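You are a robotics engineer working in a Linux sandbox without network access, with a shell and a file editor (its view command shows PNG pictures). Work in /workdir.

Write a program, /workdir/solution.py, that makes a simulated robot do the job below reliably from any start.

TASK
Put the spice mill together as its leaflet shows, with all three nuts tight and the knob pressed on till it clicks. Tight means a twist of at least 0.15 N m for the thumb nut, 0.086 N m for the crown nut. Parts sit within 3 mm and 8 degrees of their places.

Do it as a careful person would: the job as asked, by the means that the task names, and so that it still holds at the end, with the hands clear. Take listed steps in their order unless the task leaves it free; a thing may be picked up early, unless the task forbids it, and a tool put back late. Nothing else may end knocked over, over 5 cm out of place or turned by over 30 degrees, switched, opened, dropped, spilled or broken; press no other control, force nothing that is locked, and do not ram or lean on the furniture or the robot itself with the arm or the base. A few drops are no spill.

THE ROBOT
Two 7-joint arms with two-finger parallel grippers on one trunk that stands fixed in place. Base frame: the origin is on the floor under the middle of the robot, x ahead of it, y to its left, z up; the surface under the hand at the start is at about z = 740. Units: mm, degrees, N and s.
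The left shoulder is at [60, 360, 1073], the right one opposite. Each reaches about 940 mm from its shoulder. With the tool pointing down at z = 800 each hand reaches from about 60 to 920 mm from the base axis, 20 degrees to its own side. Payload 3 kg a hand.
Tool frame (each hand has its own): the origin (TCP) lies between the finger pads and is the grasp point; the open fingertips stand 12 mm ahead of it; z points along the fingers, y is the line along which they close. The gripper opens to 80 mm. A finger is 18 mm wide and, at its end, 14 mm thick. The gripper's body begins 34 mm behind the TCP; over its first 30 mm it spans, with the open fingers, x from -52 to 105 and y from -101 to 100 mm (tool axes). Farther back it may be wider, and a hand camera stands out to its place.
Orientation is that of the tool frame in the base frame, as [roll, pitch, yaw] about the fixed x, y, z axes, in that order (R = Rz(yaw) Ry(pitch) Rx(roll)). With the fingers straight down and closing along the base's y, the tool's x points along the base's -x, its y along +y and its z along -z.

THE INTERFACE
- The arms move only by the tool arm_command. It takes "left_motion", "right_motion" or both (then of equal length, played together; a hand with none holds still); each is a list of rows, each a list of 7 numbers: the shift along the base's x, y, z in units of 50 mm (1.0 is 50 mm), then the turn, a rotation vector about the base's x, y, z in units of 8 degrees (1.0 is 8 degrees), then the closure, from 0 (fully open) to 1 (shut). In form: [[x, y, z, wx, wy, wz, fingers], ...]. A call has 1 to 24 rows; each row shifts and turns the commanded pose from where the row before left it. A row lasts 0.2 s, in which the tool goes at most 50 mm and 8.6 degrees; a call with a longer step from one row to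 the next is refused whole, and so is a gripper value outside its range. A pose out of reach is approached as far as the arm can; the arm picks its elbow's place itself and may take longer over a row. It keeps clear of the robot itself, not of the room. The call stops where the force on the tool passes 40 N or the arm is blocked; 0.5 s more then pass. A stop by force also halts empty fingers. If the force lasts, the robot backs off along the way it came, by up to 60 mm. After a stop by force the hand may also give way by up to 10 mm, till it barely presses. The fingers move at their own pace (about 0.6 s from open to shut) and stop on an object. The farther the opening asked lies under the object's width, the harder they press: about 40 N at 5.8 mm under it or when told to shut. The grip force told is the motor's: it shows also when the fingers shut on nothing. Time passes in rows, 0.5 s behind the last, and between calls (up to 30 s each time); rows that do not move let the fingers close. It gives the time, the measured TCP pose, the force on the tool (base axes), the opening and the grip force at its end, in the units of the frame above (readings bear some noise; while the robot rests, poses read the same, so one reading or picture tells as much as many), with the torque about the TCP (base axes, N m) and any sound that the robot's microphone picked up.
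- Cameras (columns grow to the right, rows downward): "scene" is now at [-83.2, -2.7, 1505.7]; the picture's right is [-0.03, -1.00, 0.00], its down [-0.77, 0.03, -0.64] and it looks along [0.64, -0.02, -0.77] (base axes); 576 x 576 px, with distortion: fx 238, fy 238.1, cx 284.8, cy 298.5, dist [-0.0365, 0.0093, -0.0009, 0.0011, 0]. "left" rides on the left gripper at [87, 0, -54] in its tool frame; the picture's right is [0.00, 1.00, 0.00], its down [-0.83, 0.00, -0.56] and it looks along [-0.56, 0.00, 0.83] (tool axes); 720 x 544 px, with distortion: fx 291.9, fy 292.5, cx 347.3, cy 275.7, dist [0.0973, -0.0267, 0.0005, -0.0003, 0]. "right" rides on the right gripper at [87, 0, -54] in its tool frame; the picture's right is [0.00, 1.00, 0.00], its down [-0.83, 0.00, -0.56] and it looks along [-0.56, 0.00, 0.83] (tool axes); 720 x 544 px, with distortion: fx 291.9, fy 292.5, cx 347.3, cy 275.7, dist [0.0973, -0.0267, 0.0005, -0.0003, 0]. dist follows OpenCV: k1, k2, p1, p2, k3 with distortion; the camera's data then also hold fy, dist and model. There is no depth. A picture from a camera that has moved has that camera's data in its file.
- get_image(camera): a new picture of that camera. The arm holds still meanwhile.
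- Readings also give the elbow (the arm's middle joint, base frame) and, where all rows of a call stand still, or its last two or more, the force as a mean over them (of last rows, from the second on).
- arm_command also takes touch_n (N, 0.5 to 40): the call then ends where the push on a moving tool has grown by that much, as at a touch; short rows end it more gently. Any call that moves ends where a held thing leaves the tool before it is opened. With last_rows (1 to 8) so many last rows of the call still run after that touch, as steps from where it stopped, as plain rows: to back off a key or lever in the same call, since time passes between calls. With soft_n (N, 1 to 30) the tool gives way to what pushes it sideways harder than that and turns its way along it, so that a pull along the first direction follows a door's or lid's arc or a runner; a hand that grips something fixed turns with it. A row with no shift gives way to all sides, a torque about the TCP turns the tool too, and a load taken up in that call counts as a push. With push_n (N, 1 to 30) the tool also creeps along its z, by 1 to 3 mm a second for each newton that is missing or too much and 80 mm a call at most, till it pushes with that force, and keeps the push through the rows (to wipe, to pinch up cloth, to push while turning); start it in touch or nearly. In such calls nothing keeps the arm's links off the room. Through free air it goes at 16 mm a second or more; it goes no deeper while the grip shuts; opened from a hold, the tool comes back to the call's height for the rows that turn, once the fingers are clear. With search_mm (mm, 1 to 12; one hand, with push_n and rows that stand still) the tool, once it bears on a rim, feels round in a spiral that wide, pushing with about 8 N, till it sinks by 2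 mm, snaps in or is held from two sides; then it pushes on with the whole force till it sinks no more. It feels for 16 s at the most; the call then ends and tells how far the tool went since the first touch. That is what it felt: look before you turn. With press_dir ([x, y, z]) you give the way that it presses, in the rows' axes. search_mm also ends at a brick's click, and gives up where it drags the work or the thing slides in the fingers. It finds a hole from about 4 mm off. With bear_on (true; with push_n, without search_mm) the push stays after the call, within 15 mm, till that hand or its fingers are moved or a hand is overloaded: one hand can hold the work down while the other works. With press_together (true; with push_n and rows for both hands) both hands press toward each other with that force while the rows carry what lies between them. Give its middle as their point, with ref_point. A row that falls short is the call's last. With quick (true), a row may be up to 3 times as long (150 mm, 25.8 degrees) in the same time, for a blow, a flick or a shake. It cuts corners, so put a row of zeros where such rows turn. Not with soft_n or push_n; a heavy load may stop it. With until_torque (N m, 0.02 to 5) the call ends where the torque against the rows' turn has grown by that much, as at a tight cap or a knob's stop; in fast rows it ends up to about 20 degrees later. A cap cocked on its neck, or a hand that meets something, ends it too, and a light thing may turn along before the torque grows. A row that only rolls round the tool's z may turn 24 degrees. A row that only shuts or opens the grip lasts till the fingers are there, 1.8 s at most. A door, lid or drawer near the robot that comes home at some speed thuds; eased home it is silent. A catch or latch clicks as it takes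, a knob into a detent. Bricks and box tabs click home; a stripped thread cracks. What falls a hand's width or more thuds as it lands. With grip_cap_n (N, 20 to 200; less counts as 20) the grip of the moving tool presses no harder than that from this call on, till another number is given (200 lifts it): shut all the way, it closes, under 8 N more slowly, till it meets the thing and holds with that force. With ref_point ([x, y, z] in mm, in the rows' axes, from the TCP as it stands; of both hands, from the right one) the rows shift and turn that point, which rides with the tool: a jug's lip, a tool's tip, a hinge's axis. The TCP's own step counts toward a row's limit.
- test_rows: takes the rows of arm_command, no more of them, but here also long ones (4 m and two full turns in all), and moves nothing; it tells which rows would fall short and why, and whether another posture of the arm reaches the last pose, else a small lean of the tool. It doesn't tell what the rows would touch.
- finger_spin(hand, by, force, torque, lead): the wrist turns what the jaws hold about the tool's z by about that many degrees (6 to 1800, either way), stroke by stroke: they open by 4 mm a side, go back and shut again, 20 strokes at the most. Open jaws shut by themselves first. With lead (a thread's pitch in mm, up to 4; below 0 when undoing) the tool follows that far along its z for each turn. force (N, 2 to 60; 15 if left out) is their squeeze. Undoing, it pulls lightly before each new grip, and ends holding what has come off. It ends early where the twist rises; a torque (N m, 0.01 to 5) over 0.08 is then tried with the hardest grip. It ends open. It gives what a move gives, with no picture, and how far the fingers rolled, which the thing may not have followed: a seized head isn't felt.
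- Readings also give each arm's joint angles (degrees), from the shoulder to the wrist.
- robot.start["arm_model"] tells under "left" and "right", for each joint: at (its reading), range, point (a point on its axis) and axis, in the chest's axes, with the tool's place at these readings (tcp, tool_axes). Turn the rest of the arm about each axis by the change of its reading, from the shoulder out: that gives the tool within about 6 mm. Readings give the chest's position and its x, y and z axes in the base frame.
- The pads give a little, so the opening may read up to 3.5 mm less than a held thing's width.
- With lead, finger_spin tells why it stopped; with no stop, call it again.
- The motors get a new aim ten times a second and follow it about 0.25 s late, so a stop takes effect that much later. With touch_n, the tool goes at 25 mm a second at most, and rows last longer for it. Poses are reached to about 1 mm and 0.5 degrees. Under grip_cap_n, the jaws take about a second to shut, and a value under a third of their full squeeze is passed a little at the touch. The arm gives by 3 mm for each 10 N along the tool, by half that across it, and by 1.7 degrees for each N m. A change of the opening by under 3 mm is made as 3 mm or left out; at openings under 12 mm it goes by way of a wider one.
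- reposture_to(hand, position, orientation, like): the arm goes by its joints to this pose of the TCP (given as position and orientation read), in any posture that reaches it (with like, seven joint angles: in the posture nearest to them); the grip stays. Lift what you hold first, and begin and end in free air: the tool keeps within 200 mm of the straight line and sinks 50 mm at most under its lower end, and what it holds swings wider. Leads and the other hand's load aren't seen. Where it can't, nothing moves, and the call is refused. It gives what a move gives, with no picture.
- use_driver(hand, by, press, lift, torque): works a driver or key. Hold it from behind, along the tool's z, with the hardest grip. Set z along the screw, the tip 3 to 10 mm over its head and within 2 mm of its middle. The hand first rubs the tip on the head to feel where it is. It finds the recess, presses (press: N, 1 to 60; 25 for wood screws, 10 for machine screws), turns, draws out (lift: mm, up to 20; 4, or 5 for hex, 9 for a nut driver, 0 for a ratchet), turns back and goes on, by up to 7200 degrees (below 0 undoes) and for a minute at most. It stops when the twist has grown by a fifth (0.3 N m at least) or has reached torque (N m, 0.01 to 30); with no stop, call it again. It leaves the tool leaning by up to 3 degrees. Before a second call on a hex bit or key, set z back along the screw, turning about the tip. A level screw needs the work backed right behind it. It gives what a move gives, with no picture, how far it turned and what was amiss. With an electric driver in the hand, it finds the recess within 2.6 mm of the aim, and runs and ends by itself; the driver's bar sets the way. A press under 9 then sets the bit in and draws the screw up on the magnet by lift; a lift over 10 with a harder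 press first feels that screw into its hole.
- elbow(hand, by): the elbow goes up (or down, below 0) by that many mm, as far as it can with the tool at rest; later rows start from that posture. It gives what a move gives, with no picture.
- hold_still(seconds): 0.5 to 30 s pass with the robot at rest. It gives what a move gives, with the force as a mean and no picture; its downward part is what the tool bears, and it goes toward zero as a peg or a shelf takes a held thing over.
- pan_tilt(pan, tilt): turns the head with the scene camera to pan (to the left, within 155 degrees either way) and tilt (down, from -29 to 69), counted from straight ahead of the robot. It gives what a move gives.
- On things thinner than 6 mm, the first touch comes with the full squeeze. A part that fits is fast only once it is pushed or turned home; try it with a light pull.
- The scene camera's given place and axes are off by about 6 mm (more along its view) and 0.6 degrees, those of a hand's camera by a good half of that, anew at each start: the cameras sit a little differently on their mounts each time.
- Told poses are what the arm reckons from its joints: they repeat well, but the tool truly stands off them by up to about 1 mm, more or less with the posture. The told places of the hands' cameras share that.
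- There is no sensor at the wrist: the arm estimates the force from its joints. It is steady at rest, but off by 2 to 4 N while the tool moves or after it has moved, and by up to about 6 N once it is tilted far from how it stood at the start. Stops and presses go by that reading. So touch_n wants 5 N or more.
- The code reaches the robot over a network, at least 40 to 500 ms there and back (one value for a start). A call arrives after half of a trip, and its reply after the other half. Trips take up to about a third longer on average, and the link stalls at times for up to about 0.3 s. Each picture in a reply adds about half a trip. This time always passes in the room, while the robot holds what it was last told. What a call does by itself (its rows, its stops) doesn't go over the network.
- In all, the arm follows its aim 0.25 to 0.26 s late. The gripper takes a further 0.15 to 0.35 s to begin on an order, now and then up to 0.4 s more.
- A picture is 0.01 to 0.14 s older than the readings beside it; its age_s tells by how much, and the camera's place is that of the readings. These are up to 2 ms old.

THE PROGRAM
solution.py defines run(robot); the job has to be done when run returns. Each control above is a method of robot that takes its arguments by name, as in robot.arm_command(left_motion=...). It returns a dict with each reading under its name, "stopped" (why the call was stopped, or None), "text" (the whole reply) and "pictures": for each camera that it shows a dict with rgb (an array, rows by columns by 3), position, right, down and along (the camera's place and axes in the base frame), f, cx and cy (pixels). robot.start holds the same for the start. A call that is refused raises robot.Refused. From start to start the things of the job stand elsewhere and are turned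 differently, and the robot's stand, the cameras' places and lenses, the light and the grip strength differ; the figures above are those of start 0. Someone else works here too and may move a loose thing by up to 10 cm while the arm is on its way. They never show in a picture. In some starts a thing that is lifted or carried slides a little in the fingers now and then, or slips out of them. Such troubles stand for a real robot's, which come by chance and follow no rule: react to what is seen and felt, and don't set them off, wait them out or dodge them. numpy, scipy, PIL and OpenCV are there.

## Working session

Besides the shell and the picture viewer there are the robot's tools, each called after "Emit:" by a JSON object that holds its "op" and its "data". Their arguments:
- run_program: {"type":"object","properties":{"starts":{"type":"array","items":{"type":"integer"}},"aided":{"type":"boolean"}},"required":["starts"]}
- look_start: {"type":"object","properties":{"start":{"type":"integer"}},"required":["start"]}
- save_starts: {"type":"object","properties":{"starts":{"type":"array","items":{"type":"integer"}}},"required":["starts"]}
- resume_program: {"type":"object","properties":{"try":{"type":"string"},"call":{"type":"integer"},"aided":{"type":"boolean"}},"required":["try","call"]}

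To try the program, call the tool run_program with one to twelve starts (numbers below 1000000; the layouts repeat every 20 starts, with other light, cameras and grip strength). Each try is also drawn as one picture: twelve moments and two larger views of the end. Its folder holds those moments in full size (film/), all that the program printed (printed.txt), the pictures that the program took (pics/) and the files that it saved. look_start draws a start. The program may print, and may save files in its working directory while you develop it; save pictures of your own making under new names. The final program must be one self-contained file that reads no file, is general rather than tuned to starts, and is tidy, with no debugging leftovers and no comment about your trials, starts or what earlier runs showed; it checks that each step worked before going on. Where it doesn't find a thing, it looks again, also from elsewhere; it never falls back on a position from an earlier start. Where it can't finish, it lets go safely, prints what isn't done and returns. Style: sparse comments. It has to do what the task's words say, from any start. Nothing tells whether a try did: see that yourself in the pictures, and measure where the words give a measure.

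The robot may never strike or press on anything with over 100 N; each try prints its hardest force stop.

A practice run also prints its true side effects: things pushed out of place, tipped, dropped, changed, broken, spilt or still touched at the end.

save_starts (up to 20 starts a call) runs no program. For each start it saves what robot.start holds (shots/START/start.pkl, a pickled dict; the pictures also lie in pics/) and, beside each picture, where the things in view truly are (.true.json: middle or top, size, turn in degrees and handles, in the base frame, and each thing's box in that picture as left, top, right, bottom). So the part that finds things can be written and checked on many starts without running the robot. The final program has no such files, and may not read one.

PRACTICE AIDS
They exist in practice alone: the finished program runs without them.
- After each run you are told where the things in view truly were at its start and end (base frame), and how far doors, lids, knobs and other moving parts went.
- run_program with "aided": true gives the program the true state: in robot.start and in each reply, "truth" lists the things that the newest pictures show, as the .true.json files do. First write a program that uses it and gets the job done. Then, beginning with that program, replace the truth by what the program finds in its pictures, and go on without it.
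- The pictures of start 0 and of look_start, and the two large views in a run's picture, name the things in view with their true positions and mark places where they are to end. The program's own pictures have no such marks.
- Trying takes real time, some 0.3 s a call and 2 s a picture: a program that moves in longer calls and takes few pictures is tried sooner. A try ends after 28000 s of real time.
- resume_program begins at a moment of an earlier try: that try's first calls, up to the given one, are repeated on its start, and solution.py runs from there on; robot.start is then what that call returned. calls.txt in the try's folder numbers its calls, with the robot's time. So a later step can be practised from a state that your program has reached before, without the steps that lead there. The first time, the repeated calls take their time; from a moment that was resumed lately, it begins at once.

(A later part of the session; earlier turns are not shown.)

```bash
cd /workdir && cat src/e_chart.py src/f_survey.py
```

```text
# ---------------------------------------------------------------- maps of the table

# colours as against the table's, in logarithms: red over blue, green over both, brightness
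TINTS = {
    'box': (-0.21, -0.045, -0.2), 'drawer': (0.3, 0.19, -0.25), 'block': (0, 0.06, 0.22), 'knob': (0.02, 0.06, 0.22),
    'cone': (-0.55, -0.01, -0.1), 'ring': (-0.53, -0.01, 0.25), 'crown nut': (-0.52, -0.01, 0.25), 'spindle': (-0.45, 0, 0.1),
    'spacer': (0.31, 0.19, -0.14), 'thumb nut': (0.42, 0.27, -0.03), 'collar': (0.34, -0.06, -0.2),
    'washer': (-0.48, 0.02, 0.6), 'hopper': (-0.63, 0.11, -0.45), 'crank': (-0.67, 0.12, -0.23),
}
GLARE = 5.5
MARKS = {'drawer': Shape([Block(-6, 6, -26, -16, 15, 28)])}


def likeness(tint, name):
    return np.exp(-0.5 * np.square((tint - np.float32(TINTS[name])) / np.float32([0.17, 0.05, 0.3])).sum(-1))


def top_face(shape, pose):
    """Points just under the surface that shows from above."""
    skin = apply(pose, shape.skin)
    step = max(1.5, norm(shape.high - shape.low) / 70)
    lines = [np.arange(b, a, -step) for a, b in zip(skin.min(0), skin.max(0))]
    columns = np.stack(np.meshgrid(*lines, indexing='ij'), -1).reshape(-1, len(lines[2]), 3)
    inside = shape.distance(apply(inverse(pose), columns)) < -1.2
    points = columns[np.arange(len(columns)), inside.argmax(1)][inside.any(1)]
    return points[np.random.default_rng(0).permutation(len(points))[:40]]


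class Chart:
    """Maps of a part of the table from above, merged from several views."""

    STEP = 2.0
    TURNS = 12
    BORDER = 64

    def __init__(self, views, low=(260, -600), high=(1060, 600)):
        self.views, self.low = views, np.array(low, float)
        lines = [np.arange(a, b, self.STEP) for a, b in zip(low, high)]
        self.grid = np.stack(np.meshgrid(*lines, [TABLE], indexing='ij'), -1)[:, :, 0].astype(np.float32)
        self.masks = [view.mask() for view in views]
        self.levels = {}

    def layers(self, height):
        """Each view's image of the level plane at this height, and how well it shows each cell."""
        coarse = cv2.resize(self.grid, None, fx=0.25, fy=0.25, interpolation=cv2.INTER_AREA) + height * UP
        size = self.grid.shape[1::-1]
        for view, mask in zip(self.views, self.masks):
            pixels = cv2.resize(view.pixels(coarse).astype(np.float32), size)
            rays = spot(view.pose) - coarse
            steep = cv2.resize((rays[..., 2] / np.linalg.norm(rays, axis=2)).astype(np.float32) ** 4, size)
            yield (view, cv2.remap(view.image, pixels, None, cv2.INTER_LINEAR) / GAIN,
                   steep * cv2.remap(mask, pixels, None, cv2.INTER_NEAREST))

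    def level(self, height):
        """The tint of each cell and, for each direction of the normal, how clearly an edge runs through it."""
        if height not in self.levels:
            if len(self.levels) > 8:
                del self.levels[max(self.levels)]
            edges, tints = np.zeros((self.TURNS, *self.grid.shape[:2]), np.float32), np.zeros_like(self.grid)
            weights, shares = np.full((2, *self.grid.shape[:2]), 1e-6, np.float32)
            for view, image, weight in self.layers(height):
                x, y, w, h = cv2.boundingRect((weight > 0).astype(np.uint8))
                if min(w, h) < 3:
                    continue
                part = np.s_[y:y + h, x:x + w]
                yy, xy, xx = cv2.split(edge_tensor(image[part], 0.6))
                for k in range(self.TURNS // 2):
                    c, s = (float(v) for v in heading(180 * k / self.TURNS)[:2])
                    square = np.clip(xx * c * c + 2 * xy * c * s + yy * s * s, 0, xx + yy)
                    a, b = np.sqrt(square), np.sqrt(xx + yy - square)
                    clear = weight[part] * (a - b) / (np.maximum(a, b) + 2 * view.floor)
                    edges[k][part] += np.maximum(clear, 0)
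                    edges[k + self.TURNS // 2][part] += np.maximum(-clear, 0)
                share = weight[part] * np.where(image[part][..., 1] > GLARE, np.float32(0.1), 1)
                tints[part] += share[..., None] * view.tint(image[part])
                shares[part] += share
                weights += weight
            edges *= 255 / (weights + 0.05)
            border = [(self.BORDER, self.BORDER)] * 2
            self.levels[height] = (np.pad((tints / shares[..., None]).astype(np.float16), border + [(0, 0)]),
                                   np.pad(edges.astype(np.uint8), [(0, 0)] + border))
        return self.levels[height]

    def search(self, name, rest, count=4):
        """The best matches, as (score, pose), of a thing in this resting pose, turned about the vertical."""
        shape = SHAPES[name]
        eye = apply(inverse(rest), 2000 * UP)
        edges = shape.contour(rest, 2000 * UP)
        rays = (eye - edges[:, :3]) / 2000
        shown = shape.distance(edges[:, None, :3] + MARCH[:, None] * rays[:, None]).min(1) > -0.45
        edges = edges[shown & (abs(edges[:, 3:] @ rest[2, :3]) < 0.8)]
        points, tangents, face = apply(rest, edges[:, :3]), edges[:, 3:] @ rest[:3, :3].T, top_face(MARKS.get(name, shape), rest)
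        normals = np.degrees(np.arctan2(tangents[:, 1], tangents[:, 0])) + 90
        edge_maps = [self.level(3 * round(z / 3))[1] for z in points[:, 2]]
        likes = {z: likeness(self.level(z)[0], name) for z in set(6 * np.round(face[:, 2] / 6))}
        size = np.linalg.norm(points[:, :2], axis=1).max()
        rows, columns = self.grid.shape[:2]

        def mean(maps, samples, yaw):
            total = np.zeros((rows, columns), np.float32)
            for values, (i, j) in zip(maps, np.round(apply(turn(z=yaw), samples)[:, :2] / self.STEP).astype(int) + self.BORDER):
                cv2.accumulate(values[i:i + rows, j:j + columns], total)
            return total / len(samples)

        best, yaws = np.zeros((2, rows, columns), np.float32)
        period = shape.period if abs(rest[2, 2]) > 0.95 else 360
        for yaw in np.arange(0, max(period, 1), np.clip(260 / size, 2.5, 12)):
            turns = np.round((normals + yaw) * self.TURNS / 180).astype(int) % self.TURNS
            score = mean([m[k] for m, k in zip(edge_maps, turns)], points, yaw) / 255
            score *= np.sqrt(0.03 + mean([likes[6 * round(z / 6)] for z in face[:, 2]], face, yaw))
            yaws[score > best] = yaw
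            best = np.maximum(best, score)
        matches = []
        for _ in range(count):
            i, j = np.unravel_index(best.argmax(), best.shape)
            matches.append((float(best[i, j]), standing(*self.grid[i, j, :2], yaws[i, j]) @ rest))
            cv2.circle(best, (int(j), int(i)), int(max(size / 2, 14) / self.STEP), 0, -1)
        return matches


class Terrain:
    """Whatever else stands on the table, as a field of distances: a leaflet leans back, all else is taken as low."""

    STEP = 4.0

    def __init__(self, chart, things):
        odd, pale = np.full((2, *chart.grid.shape[:2]), np.nan, np.float32)
        for view, image, weight in chart.layers(0):
            tint = np.where(weight[..., None] > 0.03, view.tint(image), np.nan)
            odd = np.fmin(odd, np.linalg.norm(np.minimum(tint, [9, 9, 0.3]) / [0.25, 0.05, 0.35], axis=2))
            paper = ((tint[..., 0] < -0.3) & (tint[..., 2] > -0.15)).astype(np.uint8)
            pale = np.fmin(pale, np.where(weight > 0.03, cv2.morphologyEx(paper, cv2.MORPH_CLOSE, np.ones((3, 45))), np.nan))
        clutter = cv2.morphologyEx((odd > 1.6).astype(np.uint8), cv2.MORPH_OPEN, np.ones((3, 3)))
        for thing in things:
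            hull = cv2.convexHull(((apply(thing.pose, thing.shape.skin)[:, 1::-1] - chart.low[::-1]) / chart.STEP).astype(np.int32))
            cv2.fillConvexPoly(clutter, hull, 0)
            cv2.polylines(clutter, [hull], True, 0, int(min(18 + thing.shape.height / 2, 40)))
        heights = 30.0 * cv2.dilate(clutter, np.ones((3, 3)))
        sheet = cv2.morphologyEx((pale > 0).astype(np.uint8), cv2.MORPH_OPEN, np.ones((3, 40)))
        rows = np.flatnonzero((sheet * (abs(chart.grid[..., 1]) < 330)).sum(1) * chart.STEP > 130)
        if len(rows):
            columns = np.flatnonzero(sheet[rows[0]:rows[0] + 20].any(0))
            heights[rows[0] - 2:, max(columns[0] - 5, 0):columns[-1] + 6] = np.minimum(
                8 + 2 * chart.STEP * np.arange(len(heights) - rows[0] + 2), 275)[:, None]
        self.heights = heights[::2, ::2]
        self.field = self.distances()
        self.low = np.array([*chart.low, 0.0])
        self.high = self.low + self.STEP * (np.array(self.field.shape) - 1)
        self.skin, self.radius, self.height, self.middle = np.zeros((0, 3)), np.inf, 0.0, self.low

    def distances(self):
        flat = [self.STEP * np.minimum(cv2.distanceTransform((self.heights <= z).astype(np.uint8), cv2.DIST_L2, 5), 60)
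                for z in np.arange(0, 320, self.STEP)]
        return np.dstack([np.min([np.hypot(flat[k - j], self.STEP * j) for j in range(min(k, 8) + 1)], axis=0).astype(np.uint8)
                          for k in range(len(flat))])

    def distance(self, points):
        cells = np.round((np.clip(points, self.low, self.high) - self.low) / self.STEP).astype(int)
        return self.field[tuple(np.moveaxis(cells, -1, 0))] - 2.0


# ---------------------------------------------------------------- finding things

# the easily mistaken ones come last, when the others' places are taken
PARTS = ('hopper', 'crank', 'ring', 'collar', 'block', 'spindle', 'drawer', 'washer', 'cone',
         'thumb nut', 'thumb nut', 'spacer', 'crown nut', 'knob')
LABEL = np.array([(x, -70.2, z) for x in range(-20, 21, 4) for z in range(55, 64, 2)])
STATIONS = ((520, 330, -24), (720, 330, -12), (720, 90, -12), (520, 90, -24))
DETOURS = ((0, 0, 0), (-50, 40, 20), (-20, -50, -20))

# the tilts at which a round part rests when it has fallen over, and where along its axis it is then gripped
FALLEN = {'knob': ((90,), 27), 'spindle': ((92.6,), 70), 'spacer': ((90,), 14), 'cone': ((103.6, 180), 13),
          'thumb nut': ((90, 180), 13.5), 'crown nut': ((90,), 13.5)}


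def tilts(name):
    return (0, *FALLEN[name][0]) if name in FALLEN else (0,)


def rested(shape, pose):
    """The shape, turned as in this pose, set on the level zero with its middle over the origin."""
    pose = frame(rotation=pose[:3, :3])
    return shift(*-apply(pose, shape.middle)[:2], -shape.span(pose)[0]) @ pose


class Survey(Bench):
    surveys = 0
    calibrated = False

    def survey(self):
        """Looks over the whole table, from other places each time, and finds everything anew."""
        views = self.overview()
        self.spot_box(views)
        views += self.box_views()
        if not self.calibrated:
            self.calibrate(views)
        elif len(self.mill) == 1:
            self.set_box(refine(self.hide(views[-8:], self.box), self.box.shape, self.box.pose, UPRIGHT, reaches=(10, 5, 3, 2))[0])
            self.face_box(views)
        self.find_box(views[-8:], 10)
        self.spot_parts(views)

    def overview(self):
        dx, dy, yaw = DETOURS[self.surveys % len(DETOURS)]
        self.surveys += 1
        views = []
        for arm in sorted(self.arms, key=lambda arm: arm.parked):
            for x, y, pitch in STATIONS:
                self.travel(arm, tool_at([x + dx, arm.sign * (y + dy), TABLE + 260], arm.sign * yaw, pitch), OPEN)
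                views.append(arm.view())
        return views

    def box_views(self):
        views = []
        for arm in sorted(self.arms, key=lambda arm: arm.parked):
            ahead = bearing(spot(self.box.pose) - arm.shoulder)
            for back, side, height, yaw, pitch in ((110, 90, 190, 0, 0), (60, -90, 215, 0, -25), (20, 0, 200, 60, 0), (20, 0, 200, -60, 0)):
                place = spot(self.box.pose) + side * heading(ahead + 90) + height * UP
                poses = (tool_at(place - k * heading(ahead), ahead + yaw, pitch) for k in range(back, 400, 20))
                self.travel(arm, next(filter(arm.reaches, poses)))
                views.append(arm.view())
        return views

    def spot_box(self, views):
        score, pose = Chart(views).search('box', np.eye(4), 1)[0]
        if score < 0.2:
            raise Failed('the box is not to be seen')
        if self.named('box'):
            self.set_box(rolled(pose, 90 * round(wrap(yaw_of(self.box.pose) - yaw_of(pose)) / 90)))
        else:
            self.things.append(Thing('box', pose))

    def calibrate(self, views):
        """Finds, on the box, how each hand's camera truly sits."""
        for _ in range(2):
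            for arm in self.arms:
                own = [view for view in views if view.arm is arm]
                pose, support = refine(own[-4:], self.box.shape, self.box.pose, UPRIGHT, reaches=(14, 10, 7, 5, 3, 2, 1.5, 1.5), mount=True)
                if support < 0.4:
                    raise Failed('the box does not show clearly')
                arm.mount = inverse(own[-1].told) @ own[-1].pose
                for view in own:
                    view.pose = view.told @ arm.mount
            self.set_box(pose)
            self.face_box(views)
        self.calibrated = True

    def face_box(self, views):
        """Tells the box's front by its studs and notches and by the yellow label over the drawer."""
        def merit(pose):
            seen = [(view, view.sees(apply(pose, LABEL), (self.box.shape, pose))) for view in views]
            tints = [np.quantile(view.tint(view.sample(view.pixels(apply(pose, LABEL[shown]))))[:, 1], 0.8)
                     for view, shown in seen if shown.mean() > 0.6]
            return rate(views, self.box.shape, pose, [np.eye(4)], 1.0)[0] + (np.median(tints) if tints else 0.06)

        self.set_box(max((self.box.pose @ turn(z=yaw) for yaw in (0, 90, 180, 270)), key=merit))

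    def find_box(self, views, reach=6):
        self.hide(views, self.box)
        pose, support = refine(views, self.box.shape, self.box.pose, UPRIGHT, reaches=(reach, 4, 3, 2, 1.5, 1.5))
        self.note('box', self.box, views, pose, support)
        if support < 0.45:
            raise Failed('the box is not where it was')
        self.set_box(pose)

    def measure(self, views, thing, reach=6.0):
        """Fits the thing near its known pose. Returns the pose and its support."""
        self.hide(views, thing)
        arc = 24 if lies(thing.pose) or thing.name == 'ring' else 8 if thing.shape.period and thing.name != 'spindle' else 0
        pose, _ = sweep(views, thing.shape, thing.pose, reach, reach / 6, range(-arc, arc + 1, 4))
        spread = (2, 2, 3, 6, 6) if thing.caught else UPRIGHT[:5]
        return refine(views, thing.shape, pose, (*spread, 20 if arc else 0.01), pivot=thing.shape.middle)

    def spot_parts(self, views):
        """Keeps the parts that are where they were and searches for the others."""
        known, self.things, self.fixtures = [t for t in self.things if t not in self.mill], self.mill, []
        for thing in known:
            if not thing.caught and self.examine(thing, views) > 0.6:
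                self.things.append(thing)
        chart = Chart(self.hide(views, None))
        for name in PARTS:
            if len(self.named(name)) < PARTS.count(name):
                merit, support, thing = self.best_match(name, self.on_table(name, chart), views)
                if support < 0.7 and name in self.targets:
                    others = (self.best_match(name, self.on_lid(name, views), views),
                              self.best_match(name, self.over_seat(name, views), views, True))
                    merit, support, thing = max((merit, support, thing), *others, key=lambda match: match[0])
                if support > 0.42:
                    self.admit(thing)
        self.fixtures = [Thing('clutter', standing(0, 0), Terrain(chart, self.things))]

    def on_table(self, name, chart):
        shape, count = SHAPES[name], 4 + 2 * PARTS.count(name)
        matches = [(0.4, block.pose @ shift(z=6)) for block in self.named('block') if name == 'spindle']
        for tilt in tilts(name)[name == 'spindle':]:
            matches += [(score * (0.8 if tilt else 1), pose) for score, pose in chart.search(name, rested(shape, turn(y=tilt)), count)]
        return matches

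    def on_lid(self, name, views):
        middle = spot(self.box.pose)[:2]
        chart = Chart(self.hide(views, self.box), middle - 112, middle + 112)
        return [match for tilt in tilts(name)[name == 'spindle':]
                for match in chart.search(name, raised(rested(SHAPES[name], turn(y=tilt)), LID), 3)]

    def over_seat(self, name, views):
        """Matches for a part that has gone onto its shaft, all the way or not."""
        shape, seat = SHAPES[name], self.box.pose @ self.targets[name]
        moves = [turn(z=yaw) @ turn(x=tilt) for yaw in range(0, shape.period or 1, 4) for tilt in ((0, 10, -10) if name == 'ring' else (0,))]
        views = sorted(self.hide(views, None), key=lambda view: norm(spot(view.pose) - spot(seat)))[:6]
        scores = {z: rate(views, shape, raised(seat, z), moves, 1.0) for z in range(0, 22, 2)}
        return [(score.max() / 2, raised(seat, z) @ moves[score.argmax()]) for z, score in scores.items()]

    def best_match(self, name, matches, views, caught=False):
        """The merit and support of the likeliest match, and the thing there."""
        best = (0.0, 0.0, None)
        for score, pose in sorted(matches, key=lambda match: -match[0]):
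            if score > 0.08 and score + 0.85 > best[0]:
                thing = Thing(name, pose)
                thing.caught = caught
                support = self.examine(thing, views)
                if support and score + support > best[0]:
                    best = (score + support, support, thing)
        return best

    def examine(self, thing, views):
        """Fits the thing to the nearest pictures, if its place is free. Returns the support."""
        hosts = self.mill if thing.caught else self.named('block') if thing.name == 'spindle' else []
        if self.room(thing.shape, thing.pose, hosts) < -3 or any(
                norm(thing.middle - other.middle) < 12 for other in self.obstacles(hosts)):
            return 0.0
        views = sorted(self.hide(views, thing), key=lambda view: norm(spot(view.pose) - spot(thing.pose)))
        shown = (view for view in views if len(view.edges(thing.shape, thing.pose)) > 0.4 * len(thing.shape.edges))
        views = list(itertools.islice(shown, 4))
        if not views:
            return 0.0
        pose, support = self.measure(views, thing, 12 if thing.name == 'drawer' else 4)
        self.note('spotted', thing, views[:1], pose, support)
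        thing.pose = pose
        return support

    def admit(self, thing):
        self.things.append(thing)
        if thing.caught:
            seat, target = inverse(self.box.pose) @ thing.pose, self.targets[thing.name]
            thing.pose = frame(spot(thing.pose)) @ turn(z=yaw_of(thing.pose))
            askew = wrap(yaw_of(seat) - yaw_of(target), 180) if thing.shape.period == 180 else 0
            if seat[2, 3] - target[2, 3] < 2 and tilt_of(seat) < 5 and abs(askew) < 5 and thing.name not in ('crank', 'knob'):
                thing.seat, thing.pose = target.copy(), self.box.pose @ target
```

```bash
cd /workdir && cat src/g_hands.py src/h_box.py
```

```text
# ---------------------------------------------------------------- picking and putting down

ALL_ROUND = tuple(range(0, 360, 15))
ALONG, ACROSS = (0, 180), (90, 270)
PITCHES = ((0,), (15, -15), (24, -30, -42), (-47,))
SLANTS = (30, 24, -47)

# a standing part's grips: x, y and the fingertips' height in its frame, its width there, the hand's yaws;
# the first is the one that it is fitted with
GRIPS = {
    'drawer': [((0, 15, 15), 58, ACROSS), ((0, 50, 22), 58, ACROSS), ((0, 85, 22), 58, ACROSS),
               ((0, -2, 29), 12, ALONG), ((0, 98, 20), 4, ALONG)],
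    'spindle': [((0, 0, 63), 9, ALL_ROUND)],
    'cone': [((0, 0, 2), 29.5, ALL_ROUND)],
    'ring': [((0, 0, 8.5), 44.6, [way + off for way in ALONG for off in range(-40, 41, 10)]),
             ((32.5, 0, 2), 7, ALONG), ((-32.5, 0, 2), 7, ALONG)],
    'spacer': [((0, 0, 8), 15.5, ALL_ROUND)],
    'hopper': [((0, 0, 32.5), 21, ALONG), ((0, 0, 37), 21, ALL_ROUND)],
    'thumb nut': [((0, 0, 6.5), 24, ALL_ROUND)],
    'washer': [((0, 0, 1.2), 22, ALL_ROUND)],
    'collar': [((0, 0, 1.5), 37.6, ALL_ROUND)],
    'crank': [((18, 0, 1.5), 18, ALONG), ((36, 0, 1.5), 18, ALONG), ((55, 0, 1.5), 18, ALONG), ((72, 0, 9), 6, ACROSS)],
    'crown nut': [((0, 0, 3), 22.8, ALL_ROUND)],
    'knob': [((0, 0, 17), 26, ALL_ROUND)],
}


def grasp_at(anchor, yaw, pitch):
    """The tool pose whose pads are centred over the anchor and reach down to it."""
    sine, cosine = np.sin(np.radians(pitch)), np.cos(np.radians(pitch))
    return anchor @ tool_at(-3.5 * sine * heading(yaw) + (12 * cosine + 8.5 * abs(sine)) * UP, yaw, pitch)


def grips_of(thing, pose):
    """The thing's grips at this pose: anchor, width and yaws."""
    shape, grips = thing.shape, GRIPS[thing.name]
    if not fallen(pose):
        return [(pose @ shift(*point), span, yaws) for point, span, yaws in grips]
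    ways = [(FALLEN[thing.name][1], grips[0][1], ALONG if lies(pose) else ALL_ROUND)]
    if lies(pose) and shape.height < 60:
        ways.append((shape.middle[2], shape.height, ACROSS))
    floor, points = shape.span(pose)[0], apply(pose, [(0, 0, station) for station, _, _ in ways])
    return [(shift(x, y, max(z - 7, floor + 1.5)) @ turn(z=bearing(pose[:3, 2])), span, yaws)
            for (x, y, z), (_, span, yaws) in zip(points, ways)]


Grasp = collections.namedtuple('Grasp', 'arm hold span opening merit')

# a grasp, how the thing is to rest, and the pose near to that in which it is let go
Move = collections.namedtuple('Move', 'grasp rest release')


class Handling(Survey):
    def grasps(self, thing, pose, pitches=(0,), any_grip=True, skip=()):
        """The free grasps of the thing at this pose, best first."""
        grips, found, skip = grips_of(thing, pose), [], [thing, *skip]
        for rank, (anchor, span, yaws) in enumerate(grips if any_grip else grips[:1]):
            for arm, yaw, pitch in itertools.product(self.arms, yaws, pitches):
                tool = grasp_at(anchor, yaw, pitch)
                if not arm.reaches(tool, 8 if pitch > -45 else 1):
                    continue
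                for opening in (min(span + 20, OPEN), span + 9):
                    room = self.clearance(arm, tool, opening, skip)
                    if room > 1:
                        room = min(room, *(self.clearance(arm, raised(tool, z), opening, skip) for z in (25, 55)))
                    if room > 6 or room < -6:
                        break
                if room > (1 if pose[2, 3] > TABLE + 50 else 2.5):
                    merit = min(room, 14) - rank - abs(pitch) / 6 - arm.strain(tool)
                    found.append(Grasp(arm, inverse(tool) @ pose, span, opening, merit))
        return sorted(found, key=lambda grasp: -grasp.merit)

    def vantage(self, arm, tool, heights, rolls=(0,)):
        """The first free pose above the tool pose from which its place can be seen."""
        for back, height, roll in itertools.product((0, 35, 70), heights, rolls):
            pose = frame(back * heading(bearing(arm.shoulder - spot(tool)))) @ rolled(raised(tool, height), roll)
            if arm.reaches(pose, 4) and self.passable(arm, [pose], 10):
                return pose
        raise Failed('there is no place to look from')

    def looks(self, arm, tool, heights, side_heights=None):
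        """A picture of the tool pose's place from straight above it and, with side_heights, one from another side first."""
        side = 1 if wrap(yaw_of(arm.aim) - yaw_of(tool)) > 0 else -1
        views = []
        for choice, rolls in ((side_heights, (70 * side, -70 * side, 45 * side, -45 * side, 0)), (heights, (0,))):
            if choice:
                self.travel(arm, self.vantage(arm, tool, choice, rolls))
                views.append(arm.view())
        return views

    def see_load(self, arm, view):
        """The held thing's pose in the tool frame, as it shows."""
        view.hiders = []
        pivot = spot(inverse(arm.hold) @ shift(z=3.5))
        pose, support = refine([view], arm.load.shape, view.tool @ arm.hold, (3, 0.3, 3, 0.3, 4, 0.3),
                               view.tool[:3, :3], pivot, (12, 8, 5, 3, 2, 1.5, 1.5))
        self.note('held', arm.load, [view], pose, support, view.tool @ arm.hold)
        return inverse(view.tool) @ pose

    def has_slid(self, arm, view):
        """Whether the held thing shows elsewhere in the fingers than when it was taken; its hold then follows."""
        arm.check_grip()
        hold = self.see_load(arm, view)
        now, *earlier = (view.pixels(apply(view.tool @ h, arm.load.shape.edges[:, :3])) for h in (hold, arm.hold, arm.sight))
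        moved = min(np.linalg.norm(now - pixels, axis=1).mean() for pixels in earlier) * view.scale(spot(view.tool))
        if moved > 1.7:
            self.trace(arm, 'SLID %.1f' % moved)
            arm.hold = arm.sight = hold
        return moved > 1.7

    def pick(self, thing, grasp):
        """Returns the arm that holds the thing, or None if a closer look has called for another grasp."""
        arm = grasp.arm
        arm.opening = grasp.opening
        tool = thing.pose @ inverse(grasp.hold)
        top = max(self.CRUISE - self.lowest(arm, tool), 70)
        views = self.looks(arm, tool, (45, 70, 100, top), (top, top + 30))
        pose, support = self.measure(views, thing)
        self.note('found', thing, views, pose, support)
        if support < 0.4 or refine(views[-1:], thing.shape, pose, (0.5, 0.5, 0.5, 0.01, 0.01, 1), reaches=(1.5,))[1] < 0.3:
            self.forget(thing)
            raise Failed('the %s is not where it was' % thing.name)
        thing.pose = pose = frame(spot(pose)) @ turn(z=yaw_of(pose)) if thing.caught else pose
        planned, tool = tool, pose @ inverse(grasp.hold)
        if abs(wrap(facing(tool) - facing(planned))) > 15 or self.clearance(arm, tool, grasp.opening, [thing]) < 0:
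            return None
        above = arm.aim[2, 3] - tool[2, 3]
        arm.move(raised(tool, above), raised(tool, min(thing.top + 4 - self.lowest(arm, tool), above)), step=20)
        if not arm.ease(tool, 10):
            self.forget(thing)
            raise Failed('the hand met something at the %s' % thing.name)
        arm.settle(tool)
        if abs(arm.grip(0) - grasp.span + 1) > 3:
            self.forget(thing)
            raise Failed('the %s is not in the fingers' % thing.name)
        arm.load, arm.grasp, arm.origin, arm.hold = thing, grasp, pose, inverse(arm.pose) @ pose
        arm.hold[1, 3] = grasp.hold[1, 3]
        arm.sight = self.see_load(arm, arm.view())
        if not arm.slide([0, 0, 30], step=10):
            raise Failed('the %s could not be lifted' % thing.name)
        return arm

    def let_go(self, arm):
        thing = arm.load
        thing.pose = arm.pose @ arm.hold
        arm.grip(arm.width + 12)
        arm.load = None
        arm.slide([0, 0, max(thing.top + 12 - self.lowest(arm, arm.aim), 20)], step=15)

    def left_to_go(self, arm, place):
        return float((arm.pose @ arm.hold)[2, 3] - place[2, 3])

    def sink(self, arm, place, entry, beyond=0.0, slack=1.5):
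        """Lowers the held thing to a place, from entry mm above it by touch, feeling for the hole where it is caught."""
        start = raised(place, entry + 3) @ inverse(arm.hold)
        arm.move(raised(start, arm.aim[2, 3] - start[2, 3]), step=30)
        arm.move(start, step=15)
        arm.check_grip()
        arm.settle(start)
        twist = {'hopper': 1.2, 'crank': 5}.get(arm.load.name, 0)
        for trial in (0, 0, 1, -2, 3, -4, 5, -6) if twist else (0,) * 4:
            if trial:
                axis = frame(spot(arm.pose @ arm.hold))
                arm.move(raised(arm.aim, 2), raised(axis @ turn(z=trial * twist) @ inverse(axis) @ arm.aim, 2))
            for _ in range(4):
                left = self.left_to_go(arm, place)
                arm.slide([0, 0, -left - beyond], touch_n=6)
                self.trace(arm, 'sink %.1f' % self.left_to_go(arm, place))
                arm.check_grip()
                if self.left_to_go(arm, place) < slack:
                    return
                if left - self.left_to_go(arm, place) < 1.5:
                    break
            if not trial or arm.load.name == 'crank':
                arm.play([arm.aim] * 3, push_n=6, search_mm=3, press_dir=[0, 0, -1])
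                self.trace(arm, 'search %.1f' % self.left_to_go(arm, place))
        raise Failed('the %s does not go down' % arm.load.name)

    def put_down(self, arm, rest, release):
        thing = arm.load
        self.travel(arm, raised(release @ inverse(arm.hold), 45))
        self.has_slid(arm, arm.view())
        if thing.name == 'spindle' and not fallen(rest):
            self.sink(arm, release, 16)
        else:
            arm.move(raised(release @ inverse(arm.hold), 14), step=15)
            arm.ease(raised(release @ inverse(arm.hold), -0.5), 7)
        arm.check_grip()
        short = self.left_to_go(arm, release)
        self.let_go(arm)
        thing.pose, thing.caught = rest, False
        if short > 4:
            self.forget(thing)
            raise Failed('the %s did not come down level' % thing.name)

    def free_spots(self, thing, reserved):
        """Places on the table with room for the thing, the handiest first."""
        spots = np.array([(x, y, TABLE) for x in range(380, 781, 20) for y in range(-400, 281, 20)], float)
        size = max(np.linalg.norm((thing.shape.skin - thing.shape.middle)[:, :2], axis=1).max(), thing.shape.height / 2)
        spare = np.full(len(spots), 45.0)
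        for other in self.obstacles([thing]) + reserved:
            distance = np.min([other.shape.distance(apply(inverse(other.pose), spots + z * UP)) for z in (3, 20)], axis=0)
            spare = np.minimum(spare, distance - size - (30 if other.shape.height > 60 else 0))
        cost = np.linalg.norm(spots - spot(thing.pose), axis=1) / 20 + np.linalg.norm(spots[:, :2] - (470, 0), axis=1) / 10 - spare
        chosen = []
        for index in np.argsort(cost):
            if spare[index] > 14 and all(norm(spots[index] - other) > 55 for other in chosen):
                chosen.append(spots[index])
                yield spots[index, :2]

    def find_move(self, thing, moves, reserved, wanted):
        """One of the moves, carried over to a place on the table that the hand can bring the thing to."""
        for x, y in self.free_spots(thing, reserved) if moves else ():
            options = [(m.grasp, place, place @ m.rest, place @ m.release @ inverse(m.grasp.hold), m.release)
                       for place in (standing(x, y, yaw) for yaw in range(0, 360, 30)) for m in moves]
            options = [option for option in options if option[0].arm.reaches(option[3], 25)]
            refused = []
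            for grasp, place, rest, tool, release in sorted(options, key=lambda o: o[0].arm.strain(o[3]) - o[0].merit)[:40]:
                if any(np.allclose(rest, other) for other in refused) or len(refused) > (6 if thing.shape.period or lies(rest) else 0):
                    continue
                if self.clearance(grasp.arm, tool, grasp.span + 14, [thing]) > 3:
                    if wanted(rest):
                        return Move(grasp, rest, place @ release)
                    refused.append(rest)
        return None

    def tippings(self, thing, pose):
        """The moves that bring a fallen thing nearer to upright, by turning it about the fingers' closing line."""
        moves = []
        for grasp in self.grasps(thing, pose, SLANTS, False)[:12] if fallen(pose) else ():
            axis = np.cross(UP, (pose @ inverse(grasp.hold))[:3, 2])
            axis /= norm(axis)
            tilt = max(t for t in tilts(thing.name) if t < tilt_of(pose) - 45)
            turned = [rested(thing.shape, turn(*axis * (tilt_of(pose) - tilt - short)) @ pose) for short in (0, 6, 12, 17)]
            for release in turned if abs(tilt_of(turned[0]) - tilt) < 5 else ():
                hand = apply(release @ inverse(grasp.hold), hand_shape(round(grasp.span + 14)).skin)
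                if hand[:, 2].min() > -3:
                    moves.append(Move(grasp, turned[0], raised(release, max(2 - hand[:, 2].min(), 0))))
                    break
        return moves

    def plan_aside(self, thing, wanted=None, reserved=()):
        """A move to a free place; a fallen thing is stood up on the way, as far as that can be done from there."""
        def leads_on(pose):
            if fallen(pose) and thing.name != 'spindle':
                return self.tippings(thing, pose)
            return wanted(pose) if wanted else self.grasps(thing, pose, any_grip=False)

        if thing.name == 'spindle' and not fallen(thing.pose):
            return None
        rest, reserved = rested(thing.shape, thing.pose), list(reserved)
        move = thing.name != 'spindle' and self.find_move(thing, self.tippings(thing, thing.pose), reserved, leads_on)
        for pitches in PITCHES:
            move = move or self.find_move(
                thing, [Move(grasp, rest, rest) for grasp in self.grasps(thing, thing.pose, pitches)[:12]], reserved, leads_on)
        return move

    def carry(self, thing, move):
        self.trace(move.grasp.arm, 'carry %s to %s pitch %.0f tilt %.0f' % (thing.name, spot(move.rest)[:2], lean_of(thing.pose @ inverse(move.grasp.hold)), tilt_of(move.release)))
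        if self.pick(thing, move.grasp):
            self.put_down(move.grasp.arm, move.rest, move.release)

    def clear_around(self, thing, reserved):
        """Takes the nearest loose part away from the thing."""
        zone = Thing('zone', standing(*thing.middle[:2]), Shape([Round(0, 50, 115)]))
        for other in sorted(self.movable, key=lambda other: norm(other.middle - thing.middle)):
            if other is not thing and gap(other.shape, other.pose, zone.shape, zone.pose) < 0:
                move = self.plan_aside(other, reserved=[zone, *reserved])
                if move:
                    self.carry(other, move)
                    return True
        return False

    def fetch(self, thing, usable, reserved=()):
        """Picks the thing in a usable grasp, by way of another place if need be."""
        def best(pose):
            if thing.name == 'spindle':
                choices = (SLANTS[:2],) if fallen(pose) else PITCHES
            else:
                choices = () if fallen(pose) else PITCHES[:1]
            return next((g for pitches in choices for g in self.grasps(thing, pose, pitches, False) if usable(g)), None)

        for _ in range(8):
            grasp = not thing.caught and best(thing.pose)
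            if not grasp:
                move = self.plan_aside(thing, best, reserved)
                if move:
                    self.carry(thing, move)
                elif not self.clear_around(thing, reserved):
                    break
            elif self.pick(thing, grasp):
                return grasp.arm
        raise Failed('there is no way to take the %s' % thing.name)


# ---------------------------------------------------------------- room to work

# what the drawer and the hand that holds it sweep in front of the box
CORRIDOR = Shape([Block(-38, 46, -220, -85, 9, 50), Block(-68, 78, -196, -90, 24, 70), Block(-103, 112, -204, -85, 70, 250),
                  Block(-20, 42, -290, -200, 82, 250)])
FINISHED = Shape([Block(-87, 87, -87, 87, 0, 10), Block(-79, 79, -79, 79, 10, 99), Block(-10, 10, -100, -79, 18, 42),
                  Round(99, 162, 46), Block(0, 85, -14, 14, 128, 156)])


class Placing(Handling):
    def place_box(self):
        """Takes the box to where both hands reach it, its front toward the robot and the drawer's way free."""
        fixed, berths = [t for t in self.things if t not in self.movable], collections.Counter()
        for _ in range(20):
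            path, in_path, in_front = self.plan_box(fixed, berths)
            stranded = self.stranded(path[-1])
            reserved = [Thing('box', pose) for pose in path[::3] + path[-1:]] + [Thing('corridor', path[-1], CORRIDOR)]
            first = in_path + [t for t in stranded if berths[t] < 125]
            if not first and len(path) > 1:
                self.move_box(path)
            elif first or in_front:
                for thing in first or in_front:
                    move = self.plan_aside(thing, reserved=reserved)
                    if move:
                        self.carry(thing, move)
                        break
                else:
                    fixed += first or in_front
                    berths.update({t: 25 if berths[t] else 50 for t in stranded})
            else:
                return
        raise Failed('there is no room for the box')

    def stranded(self, place):
        """The parts that the hand could not get at with the finished mill at this place."""
        self.fixtures.append(Thing('mill', place, FINISHED))
        parts = [t for t in self.movable if apart(place, t.pose) < 240
                 and not any(self.grasps(t, t.pose, pitches, skip=self.movable + [self.box]) for pitches in PITCHES)]
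        self.fixtures.pop()
        return parts

    def plan_box(self, fixed, berths):
        """The way of the box that disturbs least: the poses, the parts in its path and before its front."""
        x, y, yaw = *spot(self.box.pose)[:2], yaw_of(self.box.pose)
        arm = min(self.arms, key=lambda arm: norm(spot(self.box.pose) - arm.shoulder))
        xs, ys, yaws = x + np.arange(-260, 101, 10), y + np.arange(-220, 221, 10), yaw + np.arange(0, 360, 7.5)
        start = (26, 22, 0)
        places = np.stack(np.meshgrid(xs, ys, [TABLE], indexing='ij'), -1)[:, :, 0]
        turns = np.array([turn(z=a)[:3, :3] for a in yaws])
        stretch = {a: np.linalg.norm((places - a.shoulder)[..., :2], axis=2)[..., None] for a in self.arms}
        askew = abs(wrap(yaws + 90))
        excess = np.maximum(np.maximum(*stretch.values()) - 725, 545 - places[..., :1]) / 4
        excess = np.maximum(excess, askew - 12)
        goals = excess <= 0
        goals[start] = excess[start] < 4
        closed = np.broadcast_to((stretch[arm] > max(stretch[arm][start], 760)) | (places[..., :1] < 480), goals.shape).copy()

        rim, lane = rectangle(-85, 85, -85, 85, 4, 20)[:, :3], CORRIDOR.skin[::7]
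        ends = [(places[i, j], turns[k]) for i, j, k in zip(*np.nonzero(goals))]
        effort = np.full(goals.shape, np.inf)
        effort[goals] = np.broadcast_to(askew, goals.shape)[goals] / 4 + [norm(place[:2] - (620, 0)) / 25 for place, _ in ends]
        for fixture in self.fixtures:
            room = np.stack([fixture.shape.distance(places[:, :, None] + rim @ r.T - TABLE * UP).min(-1) for r in turns], -1)
            closed |= room < min(10, room[start])
            effort[goals] += [60 * (fixture.shape.distance(place + lane @ r.T - TABLE * UP).min() < 0) for place, r in ends]

        parts = self.things[1:]
        hits, blocks = np.zeros((2, *goals.shape), int)
        for bit, part in enumerate(parts):
            points = apply(part.pose, part.shape.skin[::1 + len(part.shape.skin) // 150])
            room = np.stack([np.linalg.norm(np.maximum(abs(((points - places[:, :, None]) @ r)[..., :2]) - 85, 0), axis=-1).min(-1)
                             for r in turns], -1)
            hit = room < min(11, room[start] - 0.5)
            block = np.array([CORRIDOR.distance((points - place) @ r).min() < 3 for place, r in ends], bool)
            block &= part.name != 'drawer'
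            if part in self.movable:
                effort[goals] += np.clip(50 - room[goals], 0, 30) / 3 + 200 * (room[goals] < berths[part])
            if part in fixed:
                closed |= hit
                effort[goals] += np.where(block, np.inf, 0)
            else:
                hits |= hit.astype(int) << bit
                blocks[goals] |= block.astype(int) << bit

        def toll(bits):
            return sum(25 + part.shape.radius / 2 for bit, part in enumerate(parts) if bits >> bit & 1) if bits else 0

        steps = [(step, norm(step) / 2) for step in itertools.product((-1, 0, 1), repeat=3) if any(step)]
        closed[[0, -1]] = closed[:, [0, -1]] = True
        queue, before, best = [(0.0, start, 0, start)], {}, (np.inf, None, 0)
        while queue and queue[0][0] < best[0]:
            cost, node, bits, parent = heapq.heappop(queue)
            if node in before:
                continue
            before[node] = parent
            best = min(best, (cost + effort[node] + toll(blocks[node] & ~bits), node, bits), key=lambda end: end[0])
            for (i, j, k), length in steps:
                other = (node[0] + i, node[1] + j, (node[2] + k) % len(yaws))
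                if other not in before and not closed[other]:
                    extra = length + 12 * (node == start) + toll(hits[other] & ~bits)
                    heapq.heappush(queue, (cost + extra, other, bits | hits[other], node))
        _, node, bits = best
        if node is None:
            raise Failed('there is no room for the box')
        nodes = [node]
        while nodes[0] != start:
            nodes.insert(0, before[nodes[0]])
        path = [standing(xs[i], ys[j], yaws[k], self.box.pose[2, 3] - TABLE) for i, j, k in nodes]
        return path, *([part for bit, part in enumerate(parts) if mask >> bit & 1] for mask in (bits, blocks[node]))

    def box_grip(self, path):
        """As much of the path as one grip lasts, the arm and the grip: the fingers spread across the socket's corners."""
        def course(arm, grip):
            return list(itertools.takewhile(lambda pose: arm.reaches(pose @ grip, 4)
                                            and self.clearance(arm, pose @ grip, 20, [self.box]) > 6, path))

        grips = [tool_at([0, 0, 83], 45 + yaw) for yaw in ALONG + ACROSS]
        return max(((course(arm, grip), arm, grip) for arm in self.arms for grip in grips),
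                   key=lambda way: 10 * len(way[0]) - max([way[1].strain(pose @ way[2]) for pose in way[0]], default=0))

    def move_box(self, path):
        path, arm, grip = self.box_grip(path)
        if len(path) < 2:
            raise Failed('the box cannot be taken hold of')
        arm.opening = 12
        self.find_box(self.looks(arm, self.box.pose @ grip, (70, 100), (100, 125)))
        tool = self.box.pose @ grip
        arm.move(raised(tool, arm.aim[2, 3] - tool[2, 3]), raised(tool, 10), step=20)
        done = arm.ease(tool, 8) and abs(arm.grip(OPEN) - 18.7) < 2
        if done:
            arm.play([raised(tool, z) for z in range(2, 13, 2)] + [raised(pose @ grip, 12) for pose in path[1:]])
            done = not arm.stopped and abs(arm.width - 18.7) < 2
            self.trace(arm, 'moved box %d' % len(path))
            self.set_box(standing(*spot(arm.pose)[:2], facing(arm.pose) - facing(grip), self.box.pose[2, 3] - TABLE))
        if done:
            arm.move(self.box.pose @ grip, step=2)
        arm.grip(12)
        arm.slide([0, 0, 40], step=15)
        if not done:
            raise Failed('the box did not come along')
        views = []
        for side in (-40, 40):
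            self.travel(arm, tool_at(spot(self.box.pose) + [-130, side, 180], -side / 2), 40)
            views.append(arm.view())
        self.find_box(views, 10)
        self.face_box(views)
```

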